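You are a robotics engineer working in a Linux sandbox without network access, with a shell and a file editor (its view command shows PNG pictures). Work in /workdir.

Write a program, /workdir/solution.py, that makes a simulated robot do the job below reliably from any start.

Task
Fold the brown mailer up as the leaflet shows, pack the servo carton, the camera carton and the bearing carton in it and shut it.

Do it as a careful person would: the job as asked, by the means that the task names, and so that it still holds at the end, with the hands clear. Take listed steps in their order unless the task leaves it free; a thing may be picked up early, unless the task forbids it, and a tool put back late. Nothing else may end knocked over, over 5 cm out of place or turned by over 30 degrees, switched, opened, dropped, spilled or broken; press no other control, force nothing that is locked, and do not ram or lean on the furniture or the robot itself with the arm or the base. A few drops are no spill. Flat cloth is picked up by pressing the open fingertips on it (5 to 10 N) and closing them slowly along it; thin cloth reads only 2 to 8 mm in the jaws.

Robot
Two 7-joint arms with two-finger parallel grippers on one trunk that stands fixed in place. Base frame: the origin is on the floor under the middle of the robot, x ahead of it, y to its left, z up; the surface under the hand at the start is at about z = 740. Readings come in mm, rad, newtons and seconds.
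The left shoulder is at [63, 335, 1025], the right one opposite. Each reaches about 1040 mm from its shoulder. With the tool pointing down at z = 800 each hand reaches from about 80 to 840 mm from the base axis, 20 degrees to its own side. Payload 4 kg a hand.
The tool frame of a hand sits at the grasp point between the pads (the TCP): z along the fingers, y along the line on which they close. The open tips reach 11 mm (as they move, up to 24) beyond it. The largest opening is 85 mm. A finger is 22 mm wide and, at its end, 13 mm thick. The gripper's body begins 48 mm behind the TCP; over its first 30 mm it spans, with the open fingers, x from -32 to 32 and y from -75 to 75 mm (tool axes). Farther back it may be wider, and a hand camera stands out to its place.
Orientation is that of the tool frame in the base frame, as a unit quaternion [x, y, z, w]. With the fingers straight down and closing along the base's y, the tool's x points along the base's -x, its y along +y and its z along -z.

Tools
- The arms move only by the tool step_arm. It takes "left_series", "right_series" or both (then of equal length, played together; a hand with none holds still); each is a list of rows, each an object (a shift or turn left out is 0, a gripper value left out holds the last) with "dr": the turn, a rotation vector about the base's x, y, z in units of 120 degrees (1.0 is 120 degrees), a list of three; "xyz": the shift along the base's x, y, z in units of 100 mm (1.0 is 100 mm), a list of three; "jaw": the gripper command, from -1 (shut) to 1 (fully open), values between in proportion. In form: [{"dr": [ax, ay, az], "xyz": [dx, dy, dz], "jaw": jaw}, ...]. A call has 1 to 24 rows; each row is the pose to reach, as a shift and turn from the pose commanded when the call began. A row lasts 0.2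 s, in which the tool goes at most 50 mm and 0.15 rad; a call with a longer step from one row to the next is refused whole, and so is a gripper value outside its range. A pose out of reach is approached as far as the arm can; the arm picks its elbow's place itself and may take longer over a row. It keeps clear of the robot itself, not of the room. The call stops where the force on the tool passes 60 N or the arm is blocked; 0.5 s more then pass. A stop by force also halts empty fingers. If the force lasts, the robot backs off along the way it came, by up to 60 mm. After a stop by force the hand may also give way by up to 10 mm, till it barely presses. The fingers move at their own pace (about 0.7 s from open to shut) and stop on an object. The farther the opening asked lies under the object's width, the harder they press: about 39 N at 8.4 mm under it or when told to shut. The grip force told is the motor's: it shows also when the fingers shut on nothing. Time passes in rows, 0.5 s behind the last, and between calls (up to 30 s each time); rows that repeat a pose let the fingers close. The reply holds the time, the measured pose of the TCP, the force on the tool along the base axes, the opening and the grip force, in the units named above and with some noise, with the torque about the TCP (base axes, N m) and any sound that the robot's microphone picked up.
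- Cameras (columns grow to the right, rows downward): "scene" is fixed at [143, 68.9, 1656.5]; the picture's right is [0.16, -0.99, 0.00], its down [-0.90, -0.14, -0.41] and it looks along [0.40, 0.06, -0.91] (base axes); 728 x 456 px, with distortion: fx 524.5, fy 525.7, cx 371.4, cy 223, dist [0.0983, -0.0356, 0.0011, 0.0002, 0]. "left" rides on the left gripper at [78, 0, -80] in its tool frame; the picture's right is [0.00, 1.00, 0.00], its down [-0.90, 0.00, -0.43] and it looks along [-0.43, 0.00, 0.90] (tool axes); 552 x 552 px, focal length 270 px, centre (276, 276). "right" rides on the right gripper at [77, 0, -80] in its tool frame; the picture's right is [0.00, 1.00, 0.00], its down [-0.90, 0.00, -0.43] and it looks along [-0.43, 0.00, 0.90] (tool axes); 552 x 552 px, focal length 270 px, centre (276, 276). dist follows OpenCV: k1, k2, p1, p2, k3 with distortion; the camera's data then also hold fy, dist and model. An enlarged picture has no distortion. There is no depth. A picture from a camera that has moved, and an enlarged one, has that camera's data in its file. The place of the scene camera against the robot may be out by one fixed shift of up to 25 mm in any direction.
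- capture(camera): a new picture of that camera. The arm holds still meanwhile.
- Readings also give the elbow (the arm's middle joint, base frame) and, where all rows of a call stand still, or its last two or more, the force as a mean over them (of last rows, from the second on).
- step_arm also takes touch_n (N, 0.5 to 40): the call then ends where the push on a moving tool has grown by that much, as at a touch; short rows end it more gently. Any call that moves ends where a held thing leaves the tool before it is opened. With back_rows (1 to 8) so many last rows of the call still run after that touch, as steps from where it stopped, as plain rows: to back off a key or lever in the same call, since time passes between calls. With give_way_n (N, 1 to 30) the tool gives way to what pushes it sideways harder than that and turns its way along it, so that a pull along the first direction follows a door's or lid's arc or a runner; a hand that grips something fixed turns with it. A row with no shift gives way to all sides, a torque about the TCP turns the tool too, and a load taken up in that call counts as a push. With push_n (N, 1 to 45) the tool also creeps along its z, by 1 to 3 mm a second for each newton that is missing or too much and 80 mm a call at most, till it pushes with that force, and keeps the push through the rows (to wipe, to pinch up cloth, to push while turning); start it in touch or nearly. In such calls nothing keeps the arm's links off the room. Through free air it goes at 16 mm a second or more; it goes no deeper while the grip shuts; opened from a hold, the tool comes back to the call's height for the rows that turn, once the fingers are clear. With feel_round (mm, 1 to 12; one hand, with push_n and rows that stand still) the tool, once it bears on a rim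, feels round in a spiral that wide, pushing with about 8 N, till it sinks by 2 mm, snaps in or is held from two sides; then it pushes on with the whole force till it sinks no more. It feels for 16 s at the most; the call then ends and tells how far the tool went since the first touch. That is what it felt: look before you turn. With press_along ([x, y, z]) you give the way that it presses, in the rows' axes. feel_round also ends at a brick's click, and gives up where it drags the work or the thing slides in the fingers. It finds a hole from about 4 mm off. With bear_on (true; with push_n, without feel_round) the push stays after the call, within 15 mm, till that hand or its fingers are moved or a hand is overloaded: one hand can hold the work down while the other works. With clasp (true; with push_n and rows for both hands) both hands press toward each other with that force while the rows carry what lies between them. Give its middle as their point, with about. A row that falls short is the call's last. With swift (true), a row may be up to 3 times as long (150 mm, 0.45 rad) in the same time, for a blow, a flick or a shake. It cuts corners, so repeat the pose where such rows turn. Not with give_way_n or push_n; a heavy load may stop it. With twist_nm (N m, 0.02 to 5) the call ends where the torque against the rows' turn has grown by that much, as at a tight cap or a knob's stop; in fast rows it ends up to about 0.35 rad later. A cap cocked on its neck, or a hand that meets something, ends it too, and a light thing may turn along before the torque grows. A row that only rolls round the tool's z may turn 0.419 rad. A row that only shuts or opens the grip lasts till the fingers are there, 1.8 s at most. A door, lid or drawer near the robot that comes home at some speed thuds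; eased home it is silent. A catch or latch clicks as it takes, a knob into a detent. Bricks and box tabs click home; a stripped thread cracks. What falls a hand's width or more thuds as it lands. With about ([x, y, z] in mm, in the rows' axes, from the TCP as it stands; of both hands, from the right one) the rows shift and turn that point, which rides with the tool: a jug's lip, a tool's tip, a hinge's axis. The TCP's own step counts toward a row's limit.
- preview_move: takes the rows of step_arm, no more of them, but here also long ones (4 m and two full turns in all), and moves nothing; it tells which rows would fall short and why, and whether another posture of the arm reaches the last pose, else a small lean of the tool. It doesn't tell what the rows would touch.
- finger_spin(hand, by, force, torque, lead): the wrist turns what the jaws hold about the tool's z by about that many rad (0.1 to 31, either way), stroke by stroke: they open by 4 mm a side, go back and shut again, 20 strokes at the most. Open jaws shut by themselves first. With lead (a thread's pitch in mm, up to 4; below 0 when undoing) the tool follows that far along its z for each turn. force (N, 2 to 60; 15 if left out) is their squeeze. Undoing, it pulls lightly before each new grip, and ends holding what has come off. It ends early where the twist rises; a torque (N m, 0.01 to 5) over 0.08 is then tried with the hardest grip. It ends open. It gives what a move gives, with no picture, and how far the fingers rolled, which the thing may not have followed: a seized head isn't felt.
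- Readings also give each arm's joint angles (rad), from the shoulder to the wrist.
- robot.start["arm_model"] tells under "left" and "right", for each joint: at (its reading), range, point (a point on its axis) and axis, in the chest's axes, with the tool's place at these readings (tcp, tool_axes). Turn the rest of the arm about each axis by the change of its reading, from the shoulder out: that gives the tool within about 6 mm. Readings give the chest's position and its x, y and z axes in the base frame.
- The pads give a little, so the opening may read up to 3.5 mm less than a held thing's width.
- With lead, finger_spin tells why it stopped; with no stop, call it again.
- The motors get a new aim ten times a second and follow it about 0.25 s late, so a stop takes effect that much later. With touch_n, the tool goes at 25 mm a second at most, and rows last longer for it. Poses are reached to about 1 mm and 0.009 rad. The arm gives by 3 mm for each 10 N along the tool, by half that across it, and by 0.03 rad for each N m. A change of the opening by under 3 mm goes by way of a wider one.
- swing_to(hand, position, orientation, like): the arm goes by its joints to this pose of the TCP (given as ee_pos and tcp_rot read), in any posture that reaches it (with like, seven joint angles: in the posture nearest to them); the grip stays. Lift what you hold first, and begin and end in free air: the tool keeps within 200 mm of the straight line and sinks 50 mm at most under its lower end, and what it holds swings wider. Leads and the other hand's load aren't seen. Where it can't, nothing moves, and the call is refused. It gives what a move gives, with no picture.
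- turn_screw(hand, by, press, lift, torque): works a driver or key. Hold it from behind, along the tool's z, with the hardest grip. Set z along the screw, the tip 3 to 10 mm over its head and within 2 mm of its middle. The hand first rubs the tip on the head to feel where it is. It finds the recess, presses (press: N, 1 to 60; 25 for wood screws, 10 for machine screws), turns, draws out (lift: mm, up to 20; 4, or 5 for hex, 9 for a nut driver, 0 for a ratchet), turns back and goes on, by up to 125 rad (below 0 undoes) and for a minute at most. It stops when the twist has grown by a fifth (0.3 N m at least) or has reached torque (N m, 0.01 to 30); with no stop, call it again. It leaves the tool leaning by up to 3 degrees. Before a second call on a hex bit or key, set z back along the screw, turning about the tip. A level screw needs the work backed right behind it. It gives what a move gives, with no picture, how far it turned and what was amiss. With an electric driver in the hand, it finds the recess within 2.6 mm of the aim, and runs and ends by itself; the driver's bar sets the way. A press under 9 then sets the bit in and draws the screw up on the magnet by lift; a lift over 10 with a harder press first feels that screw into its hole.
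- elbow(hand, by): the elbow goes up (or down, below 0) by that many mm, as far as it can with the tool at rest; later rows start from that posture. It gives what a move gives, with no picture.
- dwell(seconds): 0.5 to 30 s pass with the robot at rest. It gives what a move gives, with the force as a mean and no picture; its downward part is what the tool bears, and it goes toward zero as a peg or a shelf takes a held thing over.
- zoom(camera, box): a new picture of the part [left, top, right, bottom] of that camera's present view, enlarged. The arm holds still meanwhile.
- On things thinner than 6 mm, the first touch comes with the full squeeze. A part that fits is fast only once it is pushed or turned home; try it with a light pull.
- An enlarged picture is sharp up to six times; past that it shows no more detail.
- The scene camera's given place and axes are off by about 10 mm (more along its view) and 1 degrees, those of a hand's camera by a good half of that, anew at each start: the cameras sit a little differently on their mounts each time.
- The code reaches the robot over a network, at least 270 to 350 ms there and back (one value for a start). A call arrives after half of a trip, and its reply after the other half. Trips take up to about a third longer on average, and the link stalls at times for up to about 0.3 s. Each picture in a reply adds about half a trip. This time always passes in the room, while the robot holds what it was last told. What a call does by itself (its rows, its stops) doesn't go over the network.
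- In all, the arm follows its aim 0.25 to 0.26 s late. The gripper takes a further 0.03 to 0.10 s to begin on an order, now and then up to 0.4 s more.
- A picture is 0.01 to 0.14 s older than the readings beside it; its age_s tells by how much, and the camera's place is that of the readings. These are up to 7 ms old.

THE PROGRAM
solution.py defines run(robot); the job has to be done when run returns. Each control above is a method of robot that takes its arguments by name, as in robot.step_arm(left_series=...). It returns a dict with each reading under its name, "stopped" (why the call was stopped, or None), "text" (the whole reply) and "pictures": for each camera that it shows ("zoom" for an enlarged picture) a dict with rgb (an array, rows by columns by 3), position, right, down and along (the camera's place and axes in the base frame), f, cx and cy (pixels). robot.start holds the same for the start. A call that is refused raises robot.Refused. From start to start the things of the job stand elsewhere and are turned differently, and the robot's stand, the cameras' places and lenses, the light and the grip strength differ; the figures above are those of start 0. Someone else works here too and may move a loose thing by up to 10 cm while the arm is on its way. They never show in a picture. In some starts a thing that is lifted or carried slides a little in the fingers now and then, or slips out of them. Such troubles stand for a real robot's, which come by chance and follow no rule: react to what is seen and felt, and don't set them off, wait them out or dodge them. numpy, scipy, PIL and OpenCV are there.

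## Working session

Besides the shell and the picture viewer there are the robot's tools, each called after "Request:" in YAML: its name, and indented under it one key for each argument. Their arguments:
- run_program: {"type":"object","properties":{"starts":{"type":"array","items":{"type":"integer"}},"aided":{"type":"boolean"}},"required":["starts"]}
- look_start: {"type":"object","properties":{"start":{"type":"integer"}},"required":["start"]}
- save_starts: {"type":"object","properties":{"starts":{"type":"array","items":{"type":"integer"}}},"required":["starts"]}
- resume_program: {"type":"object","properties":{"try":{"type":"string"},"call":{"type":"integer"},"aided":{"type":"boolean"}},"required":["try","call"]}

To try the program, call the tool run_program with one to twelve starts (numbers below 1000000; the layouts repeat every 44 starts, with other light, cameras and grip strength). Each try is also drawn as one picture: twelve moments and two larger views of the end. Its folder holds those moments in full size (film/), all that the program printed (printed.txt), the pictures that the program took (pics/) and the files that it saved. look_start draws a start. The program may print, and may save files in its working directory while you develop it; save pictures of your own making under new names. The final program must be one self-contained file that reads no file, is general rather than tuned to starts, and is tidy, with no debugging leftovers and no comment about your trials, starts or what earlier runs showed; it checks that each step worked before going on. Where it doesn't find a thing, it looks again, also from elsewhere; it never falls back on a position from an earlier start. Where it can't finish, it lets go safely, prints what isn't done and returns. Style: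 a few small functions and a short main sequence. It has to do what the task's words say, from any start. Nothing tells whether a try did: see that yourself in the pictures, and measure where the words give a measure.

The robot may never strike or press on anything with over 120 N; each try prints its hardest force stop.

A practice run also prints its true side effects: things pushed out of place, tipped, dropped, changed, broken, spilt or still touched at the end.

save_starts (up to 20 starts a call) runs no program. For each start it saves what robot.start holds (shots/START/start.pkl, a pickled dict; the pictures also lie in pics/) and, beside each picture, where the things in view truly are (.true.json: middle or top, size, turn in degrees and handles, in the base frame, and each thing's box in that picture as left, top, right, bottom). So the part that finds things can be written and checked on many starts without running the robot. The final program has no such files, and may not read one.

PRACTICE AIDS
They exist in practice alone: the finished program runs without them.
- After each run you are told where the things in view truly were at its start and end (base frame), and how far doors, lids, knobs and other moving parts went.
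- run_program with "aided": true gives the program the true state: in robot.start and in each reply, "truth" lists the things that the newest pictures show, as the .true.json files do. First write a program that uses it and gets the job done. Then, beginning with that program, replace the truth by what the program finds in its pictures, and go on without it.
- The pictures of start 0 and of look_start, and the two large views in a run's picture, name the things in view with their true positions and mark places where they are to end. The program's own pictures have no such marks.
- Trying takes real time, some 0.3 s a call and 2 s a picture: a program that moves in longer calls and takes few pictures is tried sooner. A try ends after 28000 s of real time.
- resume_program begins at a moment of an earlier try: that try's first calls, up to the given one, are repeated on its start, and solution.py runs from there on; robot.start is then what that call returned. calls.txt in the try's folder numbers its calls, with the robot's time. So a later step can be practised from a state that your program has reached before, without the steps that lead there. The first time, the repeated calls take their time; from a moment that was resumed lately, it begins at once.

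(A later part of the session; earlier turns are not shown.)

```bash
cd /workdir; cat dev/steps.py; cat dev/debug.py; cat dev/mk; cat dev/lg
```

```text
DOWN = [0, 0, -1]
def shift(x=0, y=0, z=0): return vec(x, y, z, 0, 0, 0, 0)
def anchor(h):
    p, R = h.frame(h.aim)
    try: h.rig.call('swing_to', hand=h.name, position=list(p), orientation=list(Rot.from_matrix(R).as_quat()), like=list(h.read('joint angles')))
    except h.rig.robot.Refused: print('no anchor')
def press(h, q, force=24, z=90, level=None):
    """fingertips down on the card"""
    lean = np.hypot(*q[3:5]); q = q.copy(); q[2] = (2 + 11 * sin(lean) if level is None else level) + 8
    h.travel(q, z)
    h.by(dz=-8, mm=4)
    h.bear(force)
def let_go(h, z=90):
    h.bearing = 0
    h.rig.call('step_arm', **{h.name + '_series': [{'xyz': [0, 0, .4]}]}); h.sync()
    q = h.aim.copy(); q[2] = z
    if h.move(q): h.move(q)
def stand_by(h, z=150):
    h.travel(pose(330, 150 + h.side * 270, z, az=180), z)
def lift_edge(g, h, B, out, hinge, length, along, az, top=60, force=14):
    """out: unit (x, y) from the hinge to the free edge"""
    out = vec(*out); side = vec(-out[1], out[0]) * along; d = B.dir(*out)
    q0 = B.at(*(out * (hinge + length + 11) + side), 0, 0, 0, az)
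    def arc(a, f): return q0 + shift(*(-d * (length * (1 - cos(a)) + f * cos(a))), (length - .3 * f) * sin(a) - sink * cos(2 * a).clip(0))
    sink = 1.5
    h.travel(arc(0, -7) + shift(z=7), 90)
    h.move(arc(0, -7), mm=2, rest=2); g.show('down', h, 'none')
    push = 5
    for _ in range(5):
        h.move(arc(0, push), mm=4, rest=3, sync=False); f = h.force()[:2] @ d; fz = h.force()[2]; g.show('pre %.0f %.1f' % (push, sink), h, 'none')
        if f > force - 2 and fz > 1.5: break
        push += np.clip(force - f, 0, 7) / 1.2
        sink += np.clip(4 - fz, 0, 3) / 2
    h.move(*[arc(a, push) for a in np.arange(3, top + 1, 3)], sync=False); g.show('lift', h)
    h.move(arc(top, -5), arc(top - 30, -25), sync=False); h.sync()
def sweep_way(B, out, hinge, length, along, az, lean, overlap, angles):
    out = vec(*out); side = vec(-out[1], out[0]) * along; way = []
    for a in angles:
        r = length - overlap
        u = r * cos(a) + sin(a) + overlap * max(cos(a + lean), 0) / cos(lean); z = 1 + r * sin(a) - cos(a)
        way.append(B.at(*(out * (hinge + u + 11 * cos(lean)) + side), z - 11 * sin(lean), *(out * lean), az))
    return way
def fold_front(g, h, B, y, top=152):
    K='FW LFE RFE'
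    W=lambda *a: sweep_way(B,(-1,0),51,61,-y,180,0,15,a)
    h.travel(W(22)[0]+shift(*B.dir(-8,0)),60)
    h.move(*W(*range(24,143,6)),rest=2); g.show('138',h,K)
    h.move(*W(144,top),sync=False); g.call('dwell',seconds=15); g.show(top,h,K)
    h.move(*W(140,125,110,95,80,70),sync=False); h.by(dz=60); g.show('rel',h,K)
def carry(g, h, B, T, y, az):
    h.travel(B.at(-53,y,42,0,0,az,45),100)
    h.move(B.at(-53,y,42,0,0,az,0),rest=3); g.show('pinch',h,'FW')
    h.move(B.at(-53,y,50,0,0,az,0),T.at(-53,y,50,0,0,az,0),T.at(-53,y,42,0,0,az,0),mm=20,sync=False); g.show('carried',h,'FW')
    h.move(T.at(-53,y,42,0,0,az,30),rest=2); h.by(dz=50)
def raise_back(g, h, B, y=-20):
    K='L BW TF LBE RBE FW'
    h.travel(B.at(238, y, 11, 0, 0, 90, 60), 100)
    h.move(B.at(211.4, y, 28, 0, 0, 90, 60), mm=5)
    h.move(B.at(211.4, y, 28, 0, 0, 90, 0), rest=3, sync=False); g.show('pinch', h, K)
    def P(a, gap=0):
        lean = -np.clip((a - 85) / 2.2, 0, 26); r = 160.2 + np.interp(a, [0, 10, 45], [0, 2, 0])
        return B.at(51 + r * cos(a) + 27 * sin(lean), y, 1 + r * sin(a) + 27 * cos(lean), lean, 0, 90, gap)
    h.move(*[P(a) for a in [3,6,9,12,16,*range(20,143,7),144,149]], sync=False); g.call('dwell',seconds=20); g.show('arc', h, K)
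    h.move(*[P(a) for a in range(132,84,-7)], sync=False)
    h.move(P(86, 60), rest=2); h.by(dz=45); g.show('rel', h, K)
def fold_ear(g, h, B, sx, wall=82, top=155, rho=30):
    sy = h.side; K = 'FW BW L ' + ('L' if sy > 0 else 'R') + ('BE' if sx > 0 else 'FE')
    def P(a, back=0):
        inward = vec(-sx * sin(wall), 0, cos(wall))
        c = vec(sx * (51 + 22 * cos(wall)), sy * 84.6, 1 + 22 * sin(wall)) + rho * (cos(a) * vec(0, sy, 0) + sin(a) * inward)
        c += (1 + back) * (sin(a) * vec(0, sy, 0) - cos(a) * inward)
        c += vec(sx * 11 * np.clip(3 * cos(a), -1, 1), sy * 8, 0)
        return B.at(c[0], c[1], 17, 0, sy * 45, 180)
    q = P(0, 18); far = q + shift(*B.dir(0, sy * 50), 30)
    h.travel(far, 110); h.move(q)
    h.move(*[P(b) for b in np.linspace(0, top, 20)], sync=False); g.call('dwell', seconds=8); g.show('ear', h, K)
    h.move(*[P(b) for b in np.linspace(top, 90, 5)], P(90, 35), sync=False); g.show('rel', h, K)
    h.by(*B.dir(0, sy * 40), 50)
def angle(g, name): return g.truth['brown mailer ' + name]['now']
def walls(g):
    L,R=g.left,g.right; B=g.box()
    R.move(pose(350,-150,250))
    press(L,B.at(30,20,0,0,0,0,70)); B=g.box()
    for _ in range(3):
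        lift_edge(g,R,g.box(),(-1,0),51,61,30,180); g.show('holder',L)
        if angle(g,'front wall')>15: break
    else: return
    let_go(L,40)
    press(L,B.at(0,180,0,0,0,90,65),z=40); g.show('hold',L)
    fold_front(g,R,g.box(),-45)
    let_go(L); stand_by(L)
    carry(g,R,g.box(),Box(415,150,0),-35,90)
    B=g.box()
    press(R,B.at(5,-10,0,0,0,180,70)); g.show('hold',R)
    B=g.box(); L.travel(B.at(260,130,100))
    lift_edge(g,L,B,(1,0),211.4,54.6,10,180); g.show('holder',R)
    if 0.05<angle(g,'tuck flap')<15: return
    L.by(dz=60); L.move(B.at(200,200,100))
    let_go(R)
    press(R,B.at(0,-190,0,0,-25,90,65)); g.show('hold',R)
    raise_back(g,L,g.box())
    L.travel(B.at(0,260,200,0,20),240)
    let_go(R); L.move(B.at(-60,260,200))
    carry(g,R,g.box(),Box(465,145,12),-35,90)
    return True
def hold_base(g, o):
    press(o,g.box().at(-3,15*o.side,0,0,15*o.side,180,0),z=130); g.show('hold',o)
def ears(g, h):
    fold_ear(g,h,g.box(),1)
    fold_ear(g,h,g.box(),-1)
def unclamp(g, h):
    q=h.aim.copy(); q[6]=30; h.move(q,rest=2,sync=False); h.by(*g.box().dir(0,h.side*10),70); g.show('rel',h,side_keys(h))
def square(g, h):
    s=h.side; B=g.box(); K='FW BW L'
    P=lambda x,y,z: B.at(x,s*y,z,0,s*45,180)
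    h.travel(P(-88,72,40),90); h.move(P(-61,72,40),mm=6,rest=1); g.show('front',h,K)
    h.move(P(-88,72,40),P(-88,170,70),P(125,190,110),P(125,112,110)); g.show('behind',h,K)
    h.move(P(54,112,110),mm=10,rest=1); g.show('back',h,K)
    h.move(P(100,112,110),P(100,190,110),mm=15); g.show('rel',h,K)
def side_keys(h): return ' '.join(['FW BW']+[h.name[0].upper()+k for k in ('OW','WT','IW','FE','BE')])
def raise_side(g, h):
    s=h.side; K=side_keys(h)
    lift_edge(g,h,g.box(),(0,s),150.5,61.5,24*s,-90*s); g.show('lifted',h,K)
    B=g.box()
    def P(a,gap=0):
        m=(a+90)/2
        return B.at(-10,s*(87.2+60.6*cos(a)+5.4*cos(m)),1+60.6*sin(a)+5.4*sin(m)+28-2*sin(a),0,0,180,gap)
    h.travel(B.at(-10,s*181,11,0,0,180,70),60)
    h.move(P(0,70),mm=5); h.move(P(0),rest=3,sync=False); g.show('pinch',h,K)
    h.move(*[P(a) for a in range(5,91,5)],rest=2,sync=False); g.show('up',h,K)
    h.move(P(75),P(60),P(60,50),rest=2,sync=False); h.by(dz=55); g.show('rel',h,K)
def roll_side(g, h):
    s=h.side; K=side_keys(h); B=g.box()
    def fork(u,z,lean,gap):
        return B.at(-8,s*(87.2+u+gap/2*cos(lean)),z-gap/2*sin(lean),0,s*lean,180,gap)
    def push(a): return fork(101*cos(a)+10,1+101*sin(a)-8,40,0)
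    def roll(a):
        lean=np.interp(a,[60,90,135,170],[40,30,15,0]); back=np.interp(a,[40,60],[11.3,0])
        u=-5.4*sin(a/2)-35*sin(a)+cos(a)+back*cos(lean); z=61.6+5.4*cos(a/2)+35*cos(a)+sin(a)-back*sin(lean)
        room=np.interp(a,[90,135],[9,1.5])
        return fork(u,z,lean,np.interp(a,[15,55],[0,1])*(room-u)/cos(lean))
    h.travel(fork(135,50,40,0),150)
    h.move(*[push(a) for a in range(35,91,5)],rest=1); g.show('push',h,K)
    for a0,a in ((0,60),(60,90),(90,135),(135,180)):
        h.move(*[roll(b) for b in np.linspace(a0,a,15)[1:]],rest=1,sync=False); g.show('roll %d'%a,h,K)
    q=roll(180); q[6]=0
    h.move(q,rest=3,sync=False); g.show('squeeze',h,K)
def lock_side(g, h):
    s=h.side; K=side_keys(h); B=g.box(); T=-37
    P=lambda x,z,l,gap: B.at(x,s*(88.2-gap/2),z,l,0,180,gap)
    h.move(P(-8,28,0,16),P(33,32,T,16),P(33,22,T,12),rest=2,sync=False); g.show('tilt',h,K)
    for z in (14,11,8,5,2):
        h.move(P(33,z,T,12),rest=2,mm=2,sync=False); g.show('z %d'%z,h,K)
        if h.force()[2]>16: break
    h.move(P(33,z,T,0)+shift(*B.dir(0,-s*3.7)),rest=3,sync=False); g.show('sq',h,K)
    h.move(P(33,z,T,14),rest=3,sync=False); g.show('op',h,K)
    g.call('dwell',seconds=1); g.show('wait',h,K)
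    h.move(P(33,30,T,20),P(-8,90,0,30),sync=False); g.show('rel',h,K)
def retire(h):
    B=h.rig.box(); h.travel(B.at(-20,h.side*220,140,0,10*h.side),140)
def swap(g, holder):
    o=g.left if holder is g.right else g.right
    let_go(o,130); retire(o); hold_base(g,holder)
LK='BW FW L TF LLW RLW'
def hold_ridge(g, h, x=-15):
    s=h.side; B=g.box(); P=lambda x,y,z: B.at(x,s*y,z,0,s*18,90*s,30)
    h.move(P(-25,220,140)); h.move(P(-25,105,100),P(-25,93,69))
    press(h,P(x,93,0),force=20,z=69,level=61); g.show('ridge',h,LK)
def crease(g, h, tip, hinge, last, dwell):
    """tip(x, v, gap): the pose with the rear pad's edge at x, v beyond the flap's crease"""
    def push(a):
        x=np.interp(a,[20,45,100,130],hinge); pad=x-38*sin(a)+np.interp(a,[75,100,130],[11.3,0,-3])
        gap=np.interp(a,[20,60],[0,1])*(hinge[-1]+np.interp(a,[100,140],[12,1])-pad)
        return tip(pad+gap, 38*cos(a)+sin(a), gap)
    h.travel(tip(hinge[-1]+48,85,0)); h.move(tip(hinge[-1]+48,38,0))
    for a0,a1 in ((0,45),(45,90),(90,last)):
        h.move(*[push(a) for a in np.linspace(a0,a1,int(a1-a0)//4)],rest=1,sync=False); g.show('push %d'%a1,h,LK)
    if dwell:
        h.move(tip(hinge[-1]-1,-37,0),rest=1,sync=False); g.call('dwell',seconds=dwell)
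        g.show('shut %.1f'%h.read('opening'),h,LK)
    h.move(*[push(a) for a in np.linspace(last-8,last*.45,10)],tip(hinge[-1]+20,80,50),sync=False); g.show('rest',h,LK)
def hold_lid(g, h):
    B=g.box(); s=h.side; P=lambda y,gap: B.at(57,s*y,83+(y-70)*.58,0,s*60,-90*s,gap)
    h.travel(B.at(20,s*220,170,0,s*60,-90*s,60)); h.move(P(150,60),P(68,60)); h.move(P(68,0),rest=3); g.show('lid held',h,LK)
def free_lid(g, h):
    B=g.box(); s=h.side; P=lambda y,gap: B.at(57,s*y,83+(y-70)*.58,0,s*60,-90*s,gap)
    h.move(P(68,40),rest=2); h.move(P(160,40))
def fold_tuck(g, h):
    B=g.box(); s=h.side
    tip=lambda x,v,gap: B.at(x-gap/2,s*10,161+v,0,0,-90*s,gap)
    crease(g,h,tip,(50,42,47,60),112,0)
def fold_wing(g, h):
    B=g.box(); s=h.side
    tip=lambda x,v,gap: B.at(x-gap/2,s*(83.2+v),105,0,s*60,-90*s,gap)
    h.travel(B.at(20,s*200,140,0,s*60,-90*s,0))
    crease(g,h,tip,(48,45,53,57),171,0)
def shut(g, h):
    B=g.box(); s=h.side
    def P(phi,a,lean,gap,off=1,side=8):
        x=55-a*cos(phi)+off*sin(phi)-gap/2*cos(lean); z=61.6+a*sin(phi)+off*cos(phi)+gap/2*sin(lean)+11*sin(side)
        return B.at(x,s*15,z,lean,s*side,-90*s,gap)
    def shove(phi,off=0): return P(phi,88,0,0,1+11.3*sin(phi)+off,np.interp(phi,[45,80],[8,22]))
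    h.travel(shove(96,16),225); g.show('behind',h,LK)
    h.move(*[shove(p) for p in np.linspace(96,43,14)],P(37,99,0,0),rest=1,sync=False); g.show('shoved',h,LK)
    h.move(P(43,89,0,46),rest=3,sync=False); g.show('fork',h,LK)
    h.move(P(43,70,-12,36),mm=3,rest=1,sync=False); g.show('tucked',h,LK)
    for a,b in ((43,33),(33,23)):
        h.move(*[P(p,70,p-55,36) for p in np.linspace(a,b,6)[1:]],rest=1,sync=False); g.show('in %d'%b,h,LK)
    h.move(P(22,70,-10,50),P(20,70,0,60),mm=4,rest=1,sync=False); g.show('open',h,LK)
    h.move(*[P(p,70,0,60) for p in np.linspace(20,-3,9)],rest=2,sync=False); g.show('down',h,LK)
    g.call('dwell',seconds=5); h.by(dz=40); g.show('rel',h,LK)
CARTONS={'camera':(46,46,16),'bearing':(50,36,16),'servo':(56,42,21)}
def carton(g,name):
    t=g.truth[name+' carton']; B=g.box(); yaw=t['yaw']+(0 if t['size'][0]>=t['size'][1] else 90); per=90 if name=='camera' else 180
    return Box(*t['centre'][:2],(yaw-B.yaw+per/2)%per-per/2+B.yaw)
def where(g,name):
    t=g.truth[name+' carton']; print(name,g.box().local(vec(*t['centre'],0,0,t['yaw'],0))[[0,1,2,5]],t.get('tilt'))
def pack(g,h,name,x,y,drop=0):
    l,w,ht=CARTONS[name]; C=carton(g,name); z=ht-10.5
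    h.travel(C.at(0,0,z,-8,0,180,w+22),70)
    h.move(C.at(0,0,z,-8,0,180,0),rest=1); print('grip',h.read('opening'))
    B=g.box(); P=lambda z,gap:B.at(x,y,z,-8,0,180,gap)
    h.gap=w; h.sync()
    q=h.aim.copy(); q[2]=72+z; q[6]=w-9
    h.move(q,P(72+z,w-9),P(z+12+drop,w-9),sync=False); h.move(P(z+2.5+drop,w-9),mm=4,sync=False); g.show('down',h,'none')
    h.move(P(z+2.5+drop,w+5),rest=2,sync=False); h.move(P(36,w+5)); g.show('up',h,'none'); where(g,name)
def nudge(g,h,x,y0,y1,lean):
    B=g.box(); P=lambda y,z:B.at(x,y,z,lean,0,180,0)
    h.move(P(y0,30),rest=1); h.move(P(y0,9),P(y1,9),mm=8,rest=1); g.show('pushed',h,'none'); h.move(P(y1-np.sign(y1-y0)*3,9),P(y1-np.sign(y1-y0)*3,95))
def pack_all(g,h):
    pack(g,h,'camera',19,-10); nudge(g,h,19,32,-9,-8); where(g,'camera')
    pack(g,h,'bearing',-9,16); nudge(g,h,-19,-18,19,0); where(g,'bearing')
    pack(g,h,'servo',4,5,7); h.by(dz=90); g.call('capture',camera=h.name)
    for n in CARTONS: where(g,n)
def firm(g,h):
    B=g.box(); P=lambda x,z:B.at(x,h.side*30,z,0,0,-90*h.side,0)
    h.travel(P(-82,50),110); h.move(P(-61,50),mm=4,rest=2); g.show('firm',h,LK); h.move(P(-82,50),P(-82,110),sync=False); g.show('firm',h,LK)


# ================================================================ DEBUG
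import pickle, base64, zlib, time
np.set_printoptions(precision=1, suppress=True, linewidth=200)
class D: n = 0; truth = {}; cur = []; rig = None; states = {}
def log(*a):
    with open('log.txt', 'a') as f: print('#%d' % D.n, *a, file=f)
_call = Rig.call
def call(self, tool, **kw):
    D.n += 1
    r = _call(self, tool, **kw)
    for t in r.get('truth') or []: D.truth[t['name']] = t | {'n': D.n}
    if r.get('stopped') and 'held thing' not in r['stopped']: log('STOP', r['stopped'][:100], *[local(h) for h in self.hands])
    elif r.get('stopped'): log('held-stop')
    if 'left_ee_pos' in r and tool != 'capture':
        with open('trace.pk', 'ab') as f: pickle.dump((D.n, tool, kw, {k: r[k] for k in r if k.startswith(('left_', 'right_', 'stopped'))}), f)
        with open('joints.txt', 'a') as f: print('#%d' % D.n, tool[:5], *['%s %s e%d' % (local(h), np.degrees(h.reading('joint angles')).round().astype(int), h.reading('elbow')[2] - 1025) for h in self.hands], sep=' | ', file=f)
    for l in r['text'].split('\n'):
        if 'heard' in l: log('HEARD', l[:100])
    return r
Rig.call = call
def local(h):
    m = h.rig.mailer; q = h.measured(); return '%s F%s' % (place([(*(q[:2] - m.spot[:2]), q[2])], (0, 0, -m.spot[2]))[0].round().astype(int), h.force().round().astype(int))
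def tname(c):
    c = {'front': 'front wall', 'back': 'back wall', 'tuck': 'tuck flap'}.get(c, c)
    return 'brown mailer ' + c.replace('wing', 'lid wing').replace('outer', 'outer wall').replace('inner', 'inner wall').replace('ridge', 'wall top')
def short(c): return ''.join(w[0] for w in c.split()).upper() + ('' if ' ' in c else c[1])
def tspot():
    t = D.truth.get('brown mailer')
    return None if t is None else vec(*t['centre'][:2], wrap(t['yaw'] + 90))
def angles(rig):
    out = []
    for c in CREASES:
        t = D.truth.get(tname(c)); e = rig.mailer.angles[c]
        if t and D.n - t['n'] < 4 and (abs(t['now']) > 2.5 or abs(e) > 2.5): out.append('%s %.0f/%.0f' % (short(c), t['now'], e))
    return ' '.join(out)
_fit = fit
def fit(views, mailer, *a):
    q = _fit(views, mailer, *a); t = tspot()
    log('  fit', len(views), 'm %.2f d %.1f' % q, mailer.spot, '' if t is None else 'err %s %s' % (wrap(mailer.spot - t), '' if D.n - D.truth['brown mailer']['n'] < 3 else 'old'))
    D.fits.append((D.n, [(k, v.picture.get('file')) for v in views for k, c in D.rig.cameras.items() if c is v.camera], t, dict(mailer.angles), dict(mailer.doubt), mailer.spot))
    return q
D.fits = []
_confirm = confirm
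def confirm(hand, crease, *a):
    try: _confirm(hand, crease, *a)
    finally: log(' confirm', crease, '%.0f' % hand.rig.mailer.angles[crease], '|', angles(hand.rig))
_find = find_carton
def find_carton(views, mailer, name, within):
    c = _find(views, mailer, name, within); t = D.truth.get(name + ' carton')
    log('  carton', name, c and c.spot, 'err', c and t and np.r_[c.spot[:2] - t['centre'][:2], wrap(c.spot[2] - t['yaw'], 90 if name == 'camera' else 180)],
        t and tspot() is not None and ('in', place([(*(t['centre'][:2] - tspot()[:2]), t['centre'][2] - 740)], (0, 0, -tspot()[2]))[0], t.get('tilt')))
    return c
def state(rig):
    return dict(cams={k: (c.error, c.cast) for k, c in rig.cameras.items()}, m=(rig.mailer.spot, dict(rig.mailer.angles), dict(rig.mailer.doubt)),
                cartons={k: c.spot for k, c in rig.cartons.items()}, table=rig.table and dict(vars(rig.table)),
                station=rig.station, hands=[(h.bearing, h.post, h.aim) for h in rig.hands])
def restore(rig, s):
    for k, (e, c) in s['cams'].items(): rig.cameras[k].error, rig.cameras[k].cast = e, c
    rig.mailer.spot, rig.mailer.angles, rig.mailer.doubt = s['m']
    rig.cartons = {k: Frame(*v) for k, v in s['cartons'].items()}
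    rig.table = Table.__new__(Table); vars(rig.table).update(s['table'])
    rig.station = s.get('station')
    for h, v in zip(rig.hands, s['hands']): h.bearing, h.post, h.aim = v
_steps = list_steps
def list_steps(rig):
    D.rig = rig; steps = _steps(rig); D.steps = steps
    if RESUME: D.n = RESUME[0]; restore(rig, pickle.loads(zlib.decompress(base64.b64decode(RESUME[1]))))
    D.k = FIRST
    return steps[FIRST:LAST]
_attempt = attempt
def attempt(rig, step, arguments, *a):
    log('STEP', D.k, step.__name__, *[getattr(a, 'name', a) for a in arguments if a is not rig], 't=%.0f' % rig.reply['clock'], time.strftime('%H:%M:%S'))
    if D.k: open('state%02d.pk' % D.k, 'wb').write(zlib.compress(pickle.dumps((D.n, state(rig)))))
    D.k += 1
    _attempt(rig, step, arguments, *a)
    if step is survey: log('places', rig.table.back_place, rig.table.sides_place, *[c.error for c in rig.cameras.values()])
_back = back_off
def back_off(rig):
    import sys
    log('FAILED', str(sys.exc_info()[1])[:150], *[local(h) for h in rig.hands], *[np.degrees(h.reading('joint angles')).round() for h in rig.hands])
    D.fails = getattr(D, 'fails', 0) + 1
    if D.fails > MAXFAIL:
        rig.view('scene'); log('angles', angles(rig)); raise StopIteration
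    _back(rig)
_run = run
def run(robot):
    try: _run(robot)
    except StopIteration: print('debug stop')
    log('END t=%.0f' % D.rig.reply['clock'], time.strftime('%H:%M:%S'))
#!/usr/bin/env python3
"""mk final | mk [first[:last]] [from=RUN] [fail=N]"""
import sys,glob,pickle,zlib,base64,os,time
os.chdir('/workdir')
src=''.join(open(f).read() for f in sorted(glob.glob('dev/src/*.py')))
args=sys.argv[1:]
if args!=['final']:
    o=dict(a.split('=') for a in args if '=' in a); r=([a for a in args if '=' not in a] or ['0:'])[0].split(':')+['']
    first=int(r[0] or 0); resume=None
    if 'from' in o:
        d=glob.glob('runs/'+o['from']+'*')[0]; n,s=pickle.loads(zlib.decompress(open(d+'/state%02d.pk'%first,'rb').read()))
        resume=(n,base64.b64encode(zlib.compress(pickle.dumps(s))).decode()); print('resume',os.path.basename(d),'call',n)
    src+='\nFIRST, LAST, MAXFAIL = %d, %s, %s\nRESUME = %r\n'%(first,r[1] or None,o.get('fail',3),resume)+open('dev/debug.py').read()
    if 'extra' in o: src+=open(o['extra']).read()
open('solution.py','w').write(src); compile(src,'solution.py','exec'); print(len(src.split('\n')),'lines',time.strftime('%H:%M'))
#!/bin/bash
# lg RUNPREFIX [regex]
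for d in $(ls -d /workdir/runs/$1* | sort -V); do echo "== $(basename $d)"; cut -c1-${W:-190} $d/log.txt | grep -E "${2:-.}"; done; date +%H:%M
```

```bash
cd /workdir; ls runs | tail -20; ls runs/057_start29 runs/057_start29/film | head -60; W=220 dev/lg 057_start29 | sed -n '/STEP 16/,$p' | head -120
```

```text
051_start4
051_start6
052_start23
052_start4
053_start0
053_start21
054_start0
054_start11
054_start23
054_start29
054_start4
054_start43
055_start0
056_start21
057_start0
057_start14
057_start23
057_start29
057_start4
057_start43
runs/057_start29:
calls.txt
film
film.png
joints.txt
log.txt
pics
printed.txt
solution.py
state01.pk
state02.pk
state03.pk
state04.pk
state05.pk
state06.pk
state07.pk
state08.pk
state09.pk
state10.pk
state11.pk
state12.pk
state13.pk
state14.pk
state15.pk
state16.pk
state17.pk
state18.pk
state19.pk
state20.pk
state21.pk
trace.pk

runs/057_start29/film:
00_0s.png
01_59s.png
02_133s.png
03_304s.png
04_440s.png
05_481s.png
06_621s.png
07_695s.png
08_817s.png
09_1069s.png
10_1217s.png
11_1313s.png
#408 STEP 16 pack right camera t=906 16:59:13
#413   carton camera [ 623.  -231.    53.2] err [2.  0.  0.2] ('in', array([  67.8, -397.8,    8. ]), 0)
#415   carton camera [ 622.5 -231.    53.2] err [1.5 0.  0.2] ('in', array([  67.8, -397.8,    8. ]), 0)
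#423   fit 1 m 1.52 d 0.4 [472.9 143.7  11.8] err [ 0.9 -0.3 -0.2] 
#435   carton camera [512.5 108.5  11.2] err [ 3.5 -0.5 -0.8] ('in', array([ 18.7, -28.5,  10. ]), 0)
#435 STEP 17 pack right bearing t=948 16:59:42
#438   carton bearing [ 715.5 -181.    62.2] err [ 1.5  0.  -0.8] ('in', array([ 186.8, -341.3,    8. ]), 0)
#440   carton bearing [ 715.  -181.    62.2] err [ 1.   0.  -0.8] ('in', array([ 186.8, -341.3,    8. ]), 0)
#448   fit 1 m 1.47 d 0.3 [488.5 135.2   7.2] err [1.5 0.2 0.2] 
#461   carton bearing [483.5 184.5  21. ] err [12.5 -1.5 18. ] ('in', array([-9.7, 52.6, 10. ]), 0)
#461 STEP 18 pack right servo t=1012 17:00:22
#467   fit 1 m 1.51 d 0.6 [486.8 133.7   7.1] err [-0.2 -1.3  0.1] 
#474   fit 1 m 1.38 d 0.4 [463.7 145.   11.9] err [ 0.7  0.  -0.1] 
#477   carton servo [ 561.  -164.     3.8] err [ 1.   0.  -0.2] ('in', array([  30.6, -322.4,   10. ]), 0)
#479   carton servo [ 561.  -163.5    3.8] err [ 1.   0.5 -0.2] ('in', array([  30.6, -322.4,   10. ]), 0)
#486   fit 1 m 1.30 d 0.5 [463.7 145.1  11.9] err [ 0.7  0.1 -0.1] 
#495   carton servo [481.5 152.   20.2] err [14.5 -1.   7.2] ('in', array([ 5.6,  7. , 22. ]), 31)
#495 STEP 19 fold_tuck left t=1066 17:00:59
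#501   fit 1 m 0.82 d 0.5 [464.1 144.6  11.8] err [ 1.1 -0.4 -0.2] 
#504   fit 1 m 0.83 d 0.6 [465.3 144.5  12.5] err [ 1.3 -0.5 -0.5] 
#511   fit 1 m 1.43 d 1.0 [471.1 146.3  13.3] err [ 6.1  1.3 -0.7] 
#522   fit 1 m 0.95 d 0.3 [471.9 146.4  14.1] err [6.9 0.4 0.1] 
#522  confirm tuck 24 | Fr 89/84 Ba 88/93 Li 13/2 Tu 5/24 LR 80/85 RFE 90/82 RBE 90/94 RW -21/-13 RO 90/91 RR 81/86 RI 98/94
#522 FAILED the tuck crease stands at 24 degrees [ 22 200 240] F[0 0 0] [ -4 -92  60] F[-1 -1 19] [-80.  58. -93. 103.  23.  64.  63.] [  -1.   69.  -74.   85.   59.   60. -153.]
#537   fit 1 m 0.91 d 0.5 [471.3 146.7  16.9] err [ 1.3 -0.3 -0.1] 
#541   fit 1 m 0.85 d 0.6 [473.2 146.8  18.3] err [ 1.2 -0.2  0.3] 
#549   fit 1 m 1.56 d 0.8 [479.1 147.4  20.3] err [ 4.1 -0.6  0.3] 
#560   fit 1 m 0.99 d 0.3 [479.1 149.   20.8] err [ 4.1  0.  -0.2] 
#560  confirm tuck 34 | Fr 89/86 Ba 91/94 Li 13/0 Tu 5/34 LR 80/84 LI 100/94 RFE 90/77 RW -25/-16 RO 90/91 RR 81/86 RI 98/94
#560 STEP 20 fold_wing left t=1216 17:03:24
#565   fit 1 m 1.73 d 1.1 [480.8 148.8  24.1] err [ 0.8 -2.2  0.1] 
#573   fit 1 m 1.84 d 0.9 [464.5 144.9  12.1] err [ 1.5 -2.1  0.1] 
#577   fit 1 m 1.08 d 0.3 [464.2 144.3  12.2] err [ 1.2 -2.7  0.2] 
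#589   fit 1 m 1.13 d 0.6 [465.8 135.3   7.8] err [ 0.8 -0.7 -0.2] 
#589  confirm left wing 92 | Fr 90/90 Ba 91/91 Li 16/16 LFE 89/81 LW 34/92 LO 90/90 LR 95/84 LI 85/94 RFE 90/73 RBE 90/94 RW -19/-17 RO 90/86 RR 81/85 RI 98/94
#589 STEP 21 fold_wing right t=1286 17:04:34
#596 FAILED the left hand falls short of its aim [-31 104 101] F[0 0 1] [ -18 -220  138] F[0 0 0] [ -49.   55.  -82.  120.   54.   51. -156.] [-16.  68. -94.  94.  64.  83. 109.]
#597 angles Fr 90/90 Ba 91/91 Li 15/16 Tu -5/36 LW 34/92 LO 90/90 LR 95/84 LI 85/94 RFE 90/73 RBE 90/94 RW -19/-17 RO 90/86 RR 81/85 RI 98/94
#597 END t=1312 17:04:49
17:07
```

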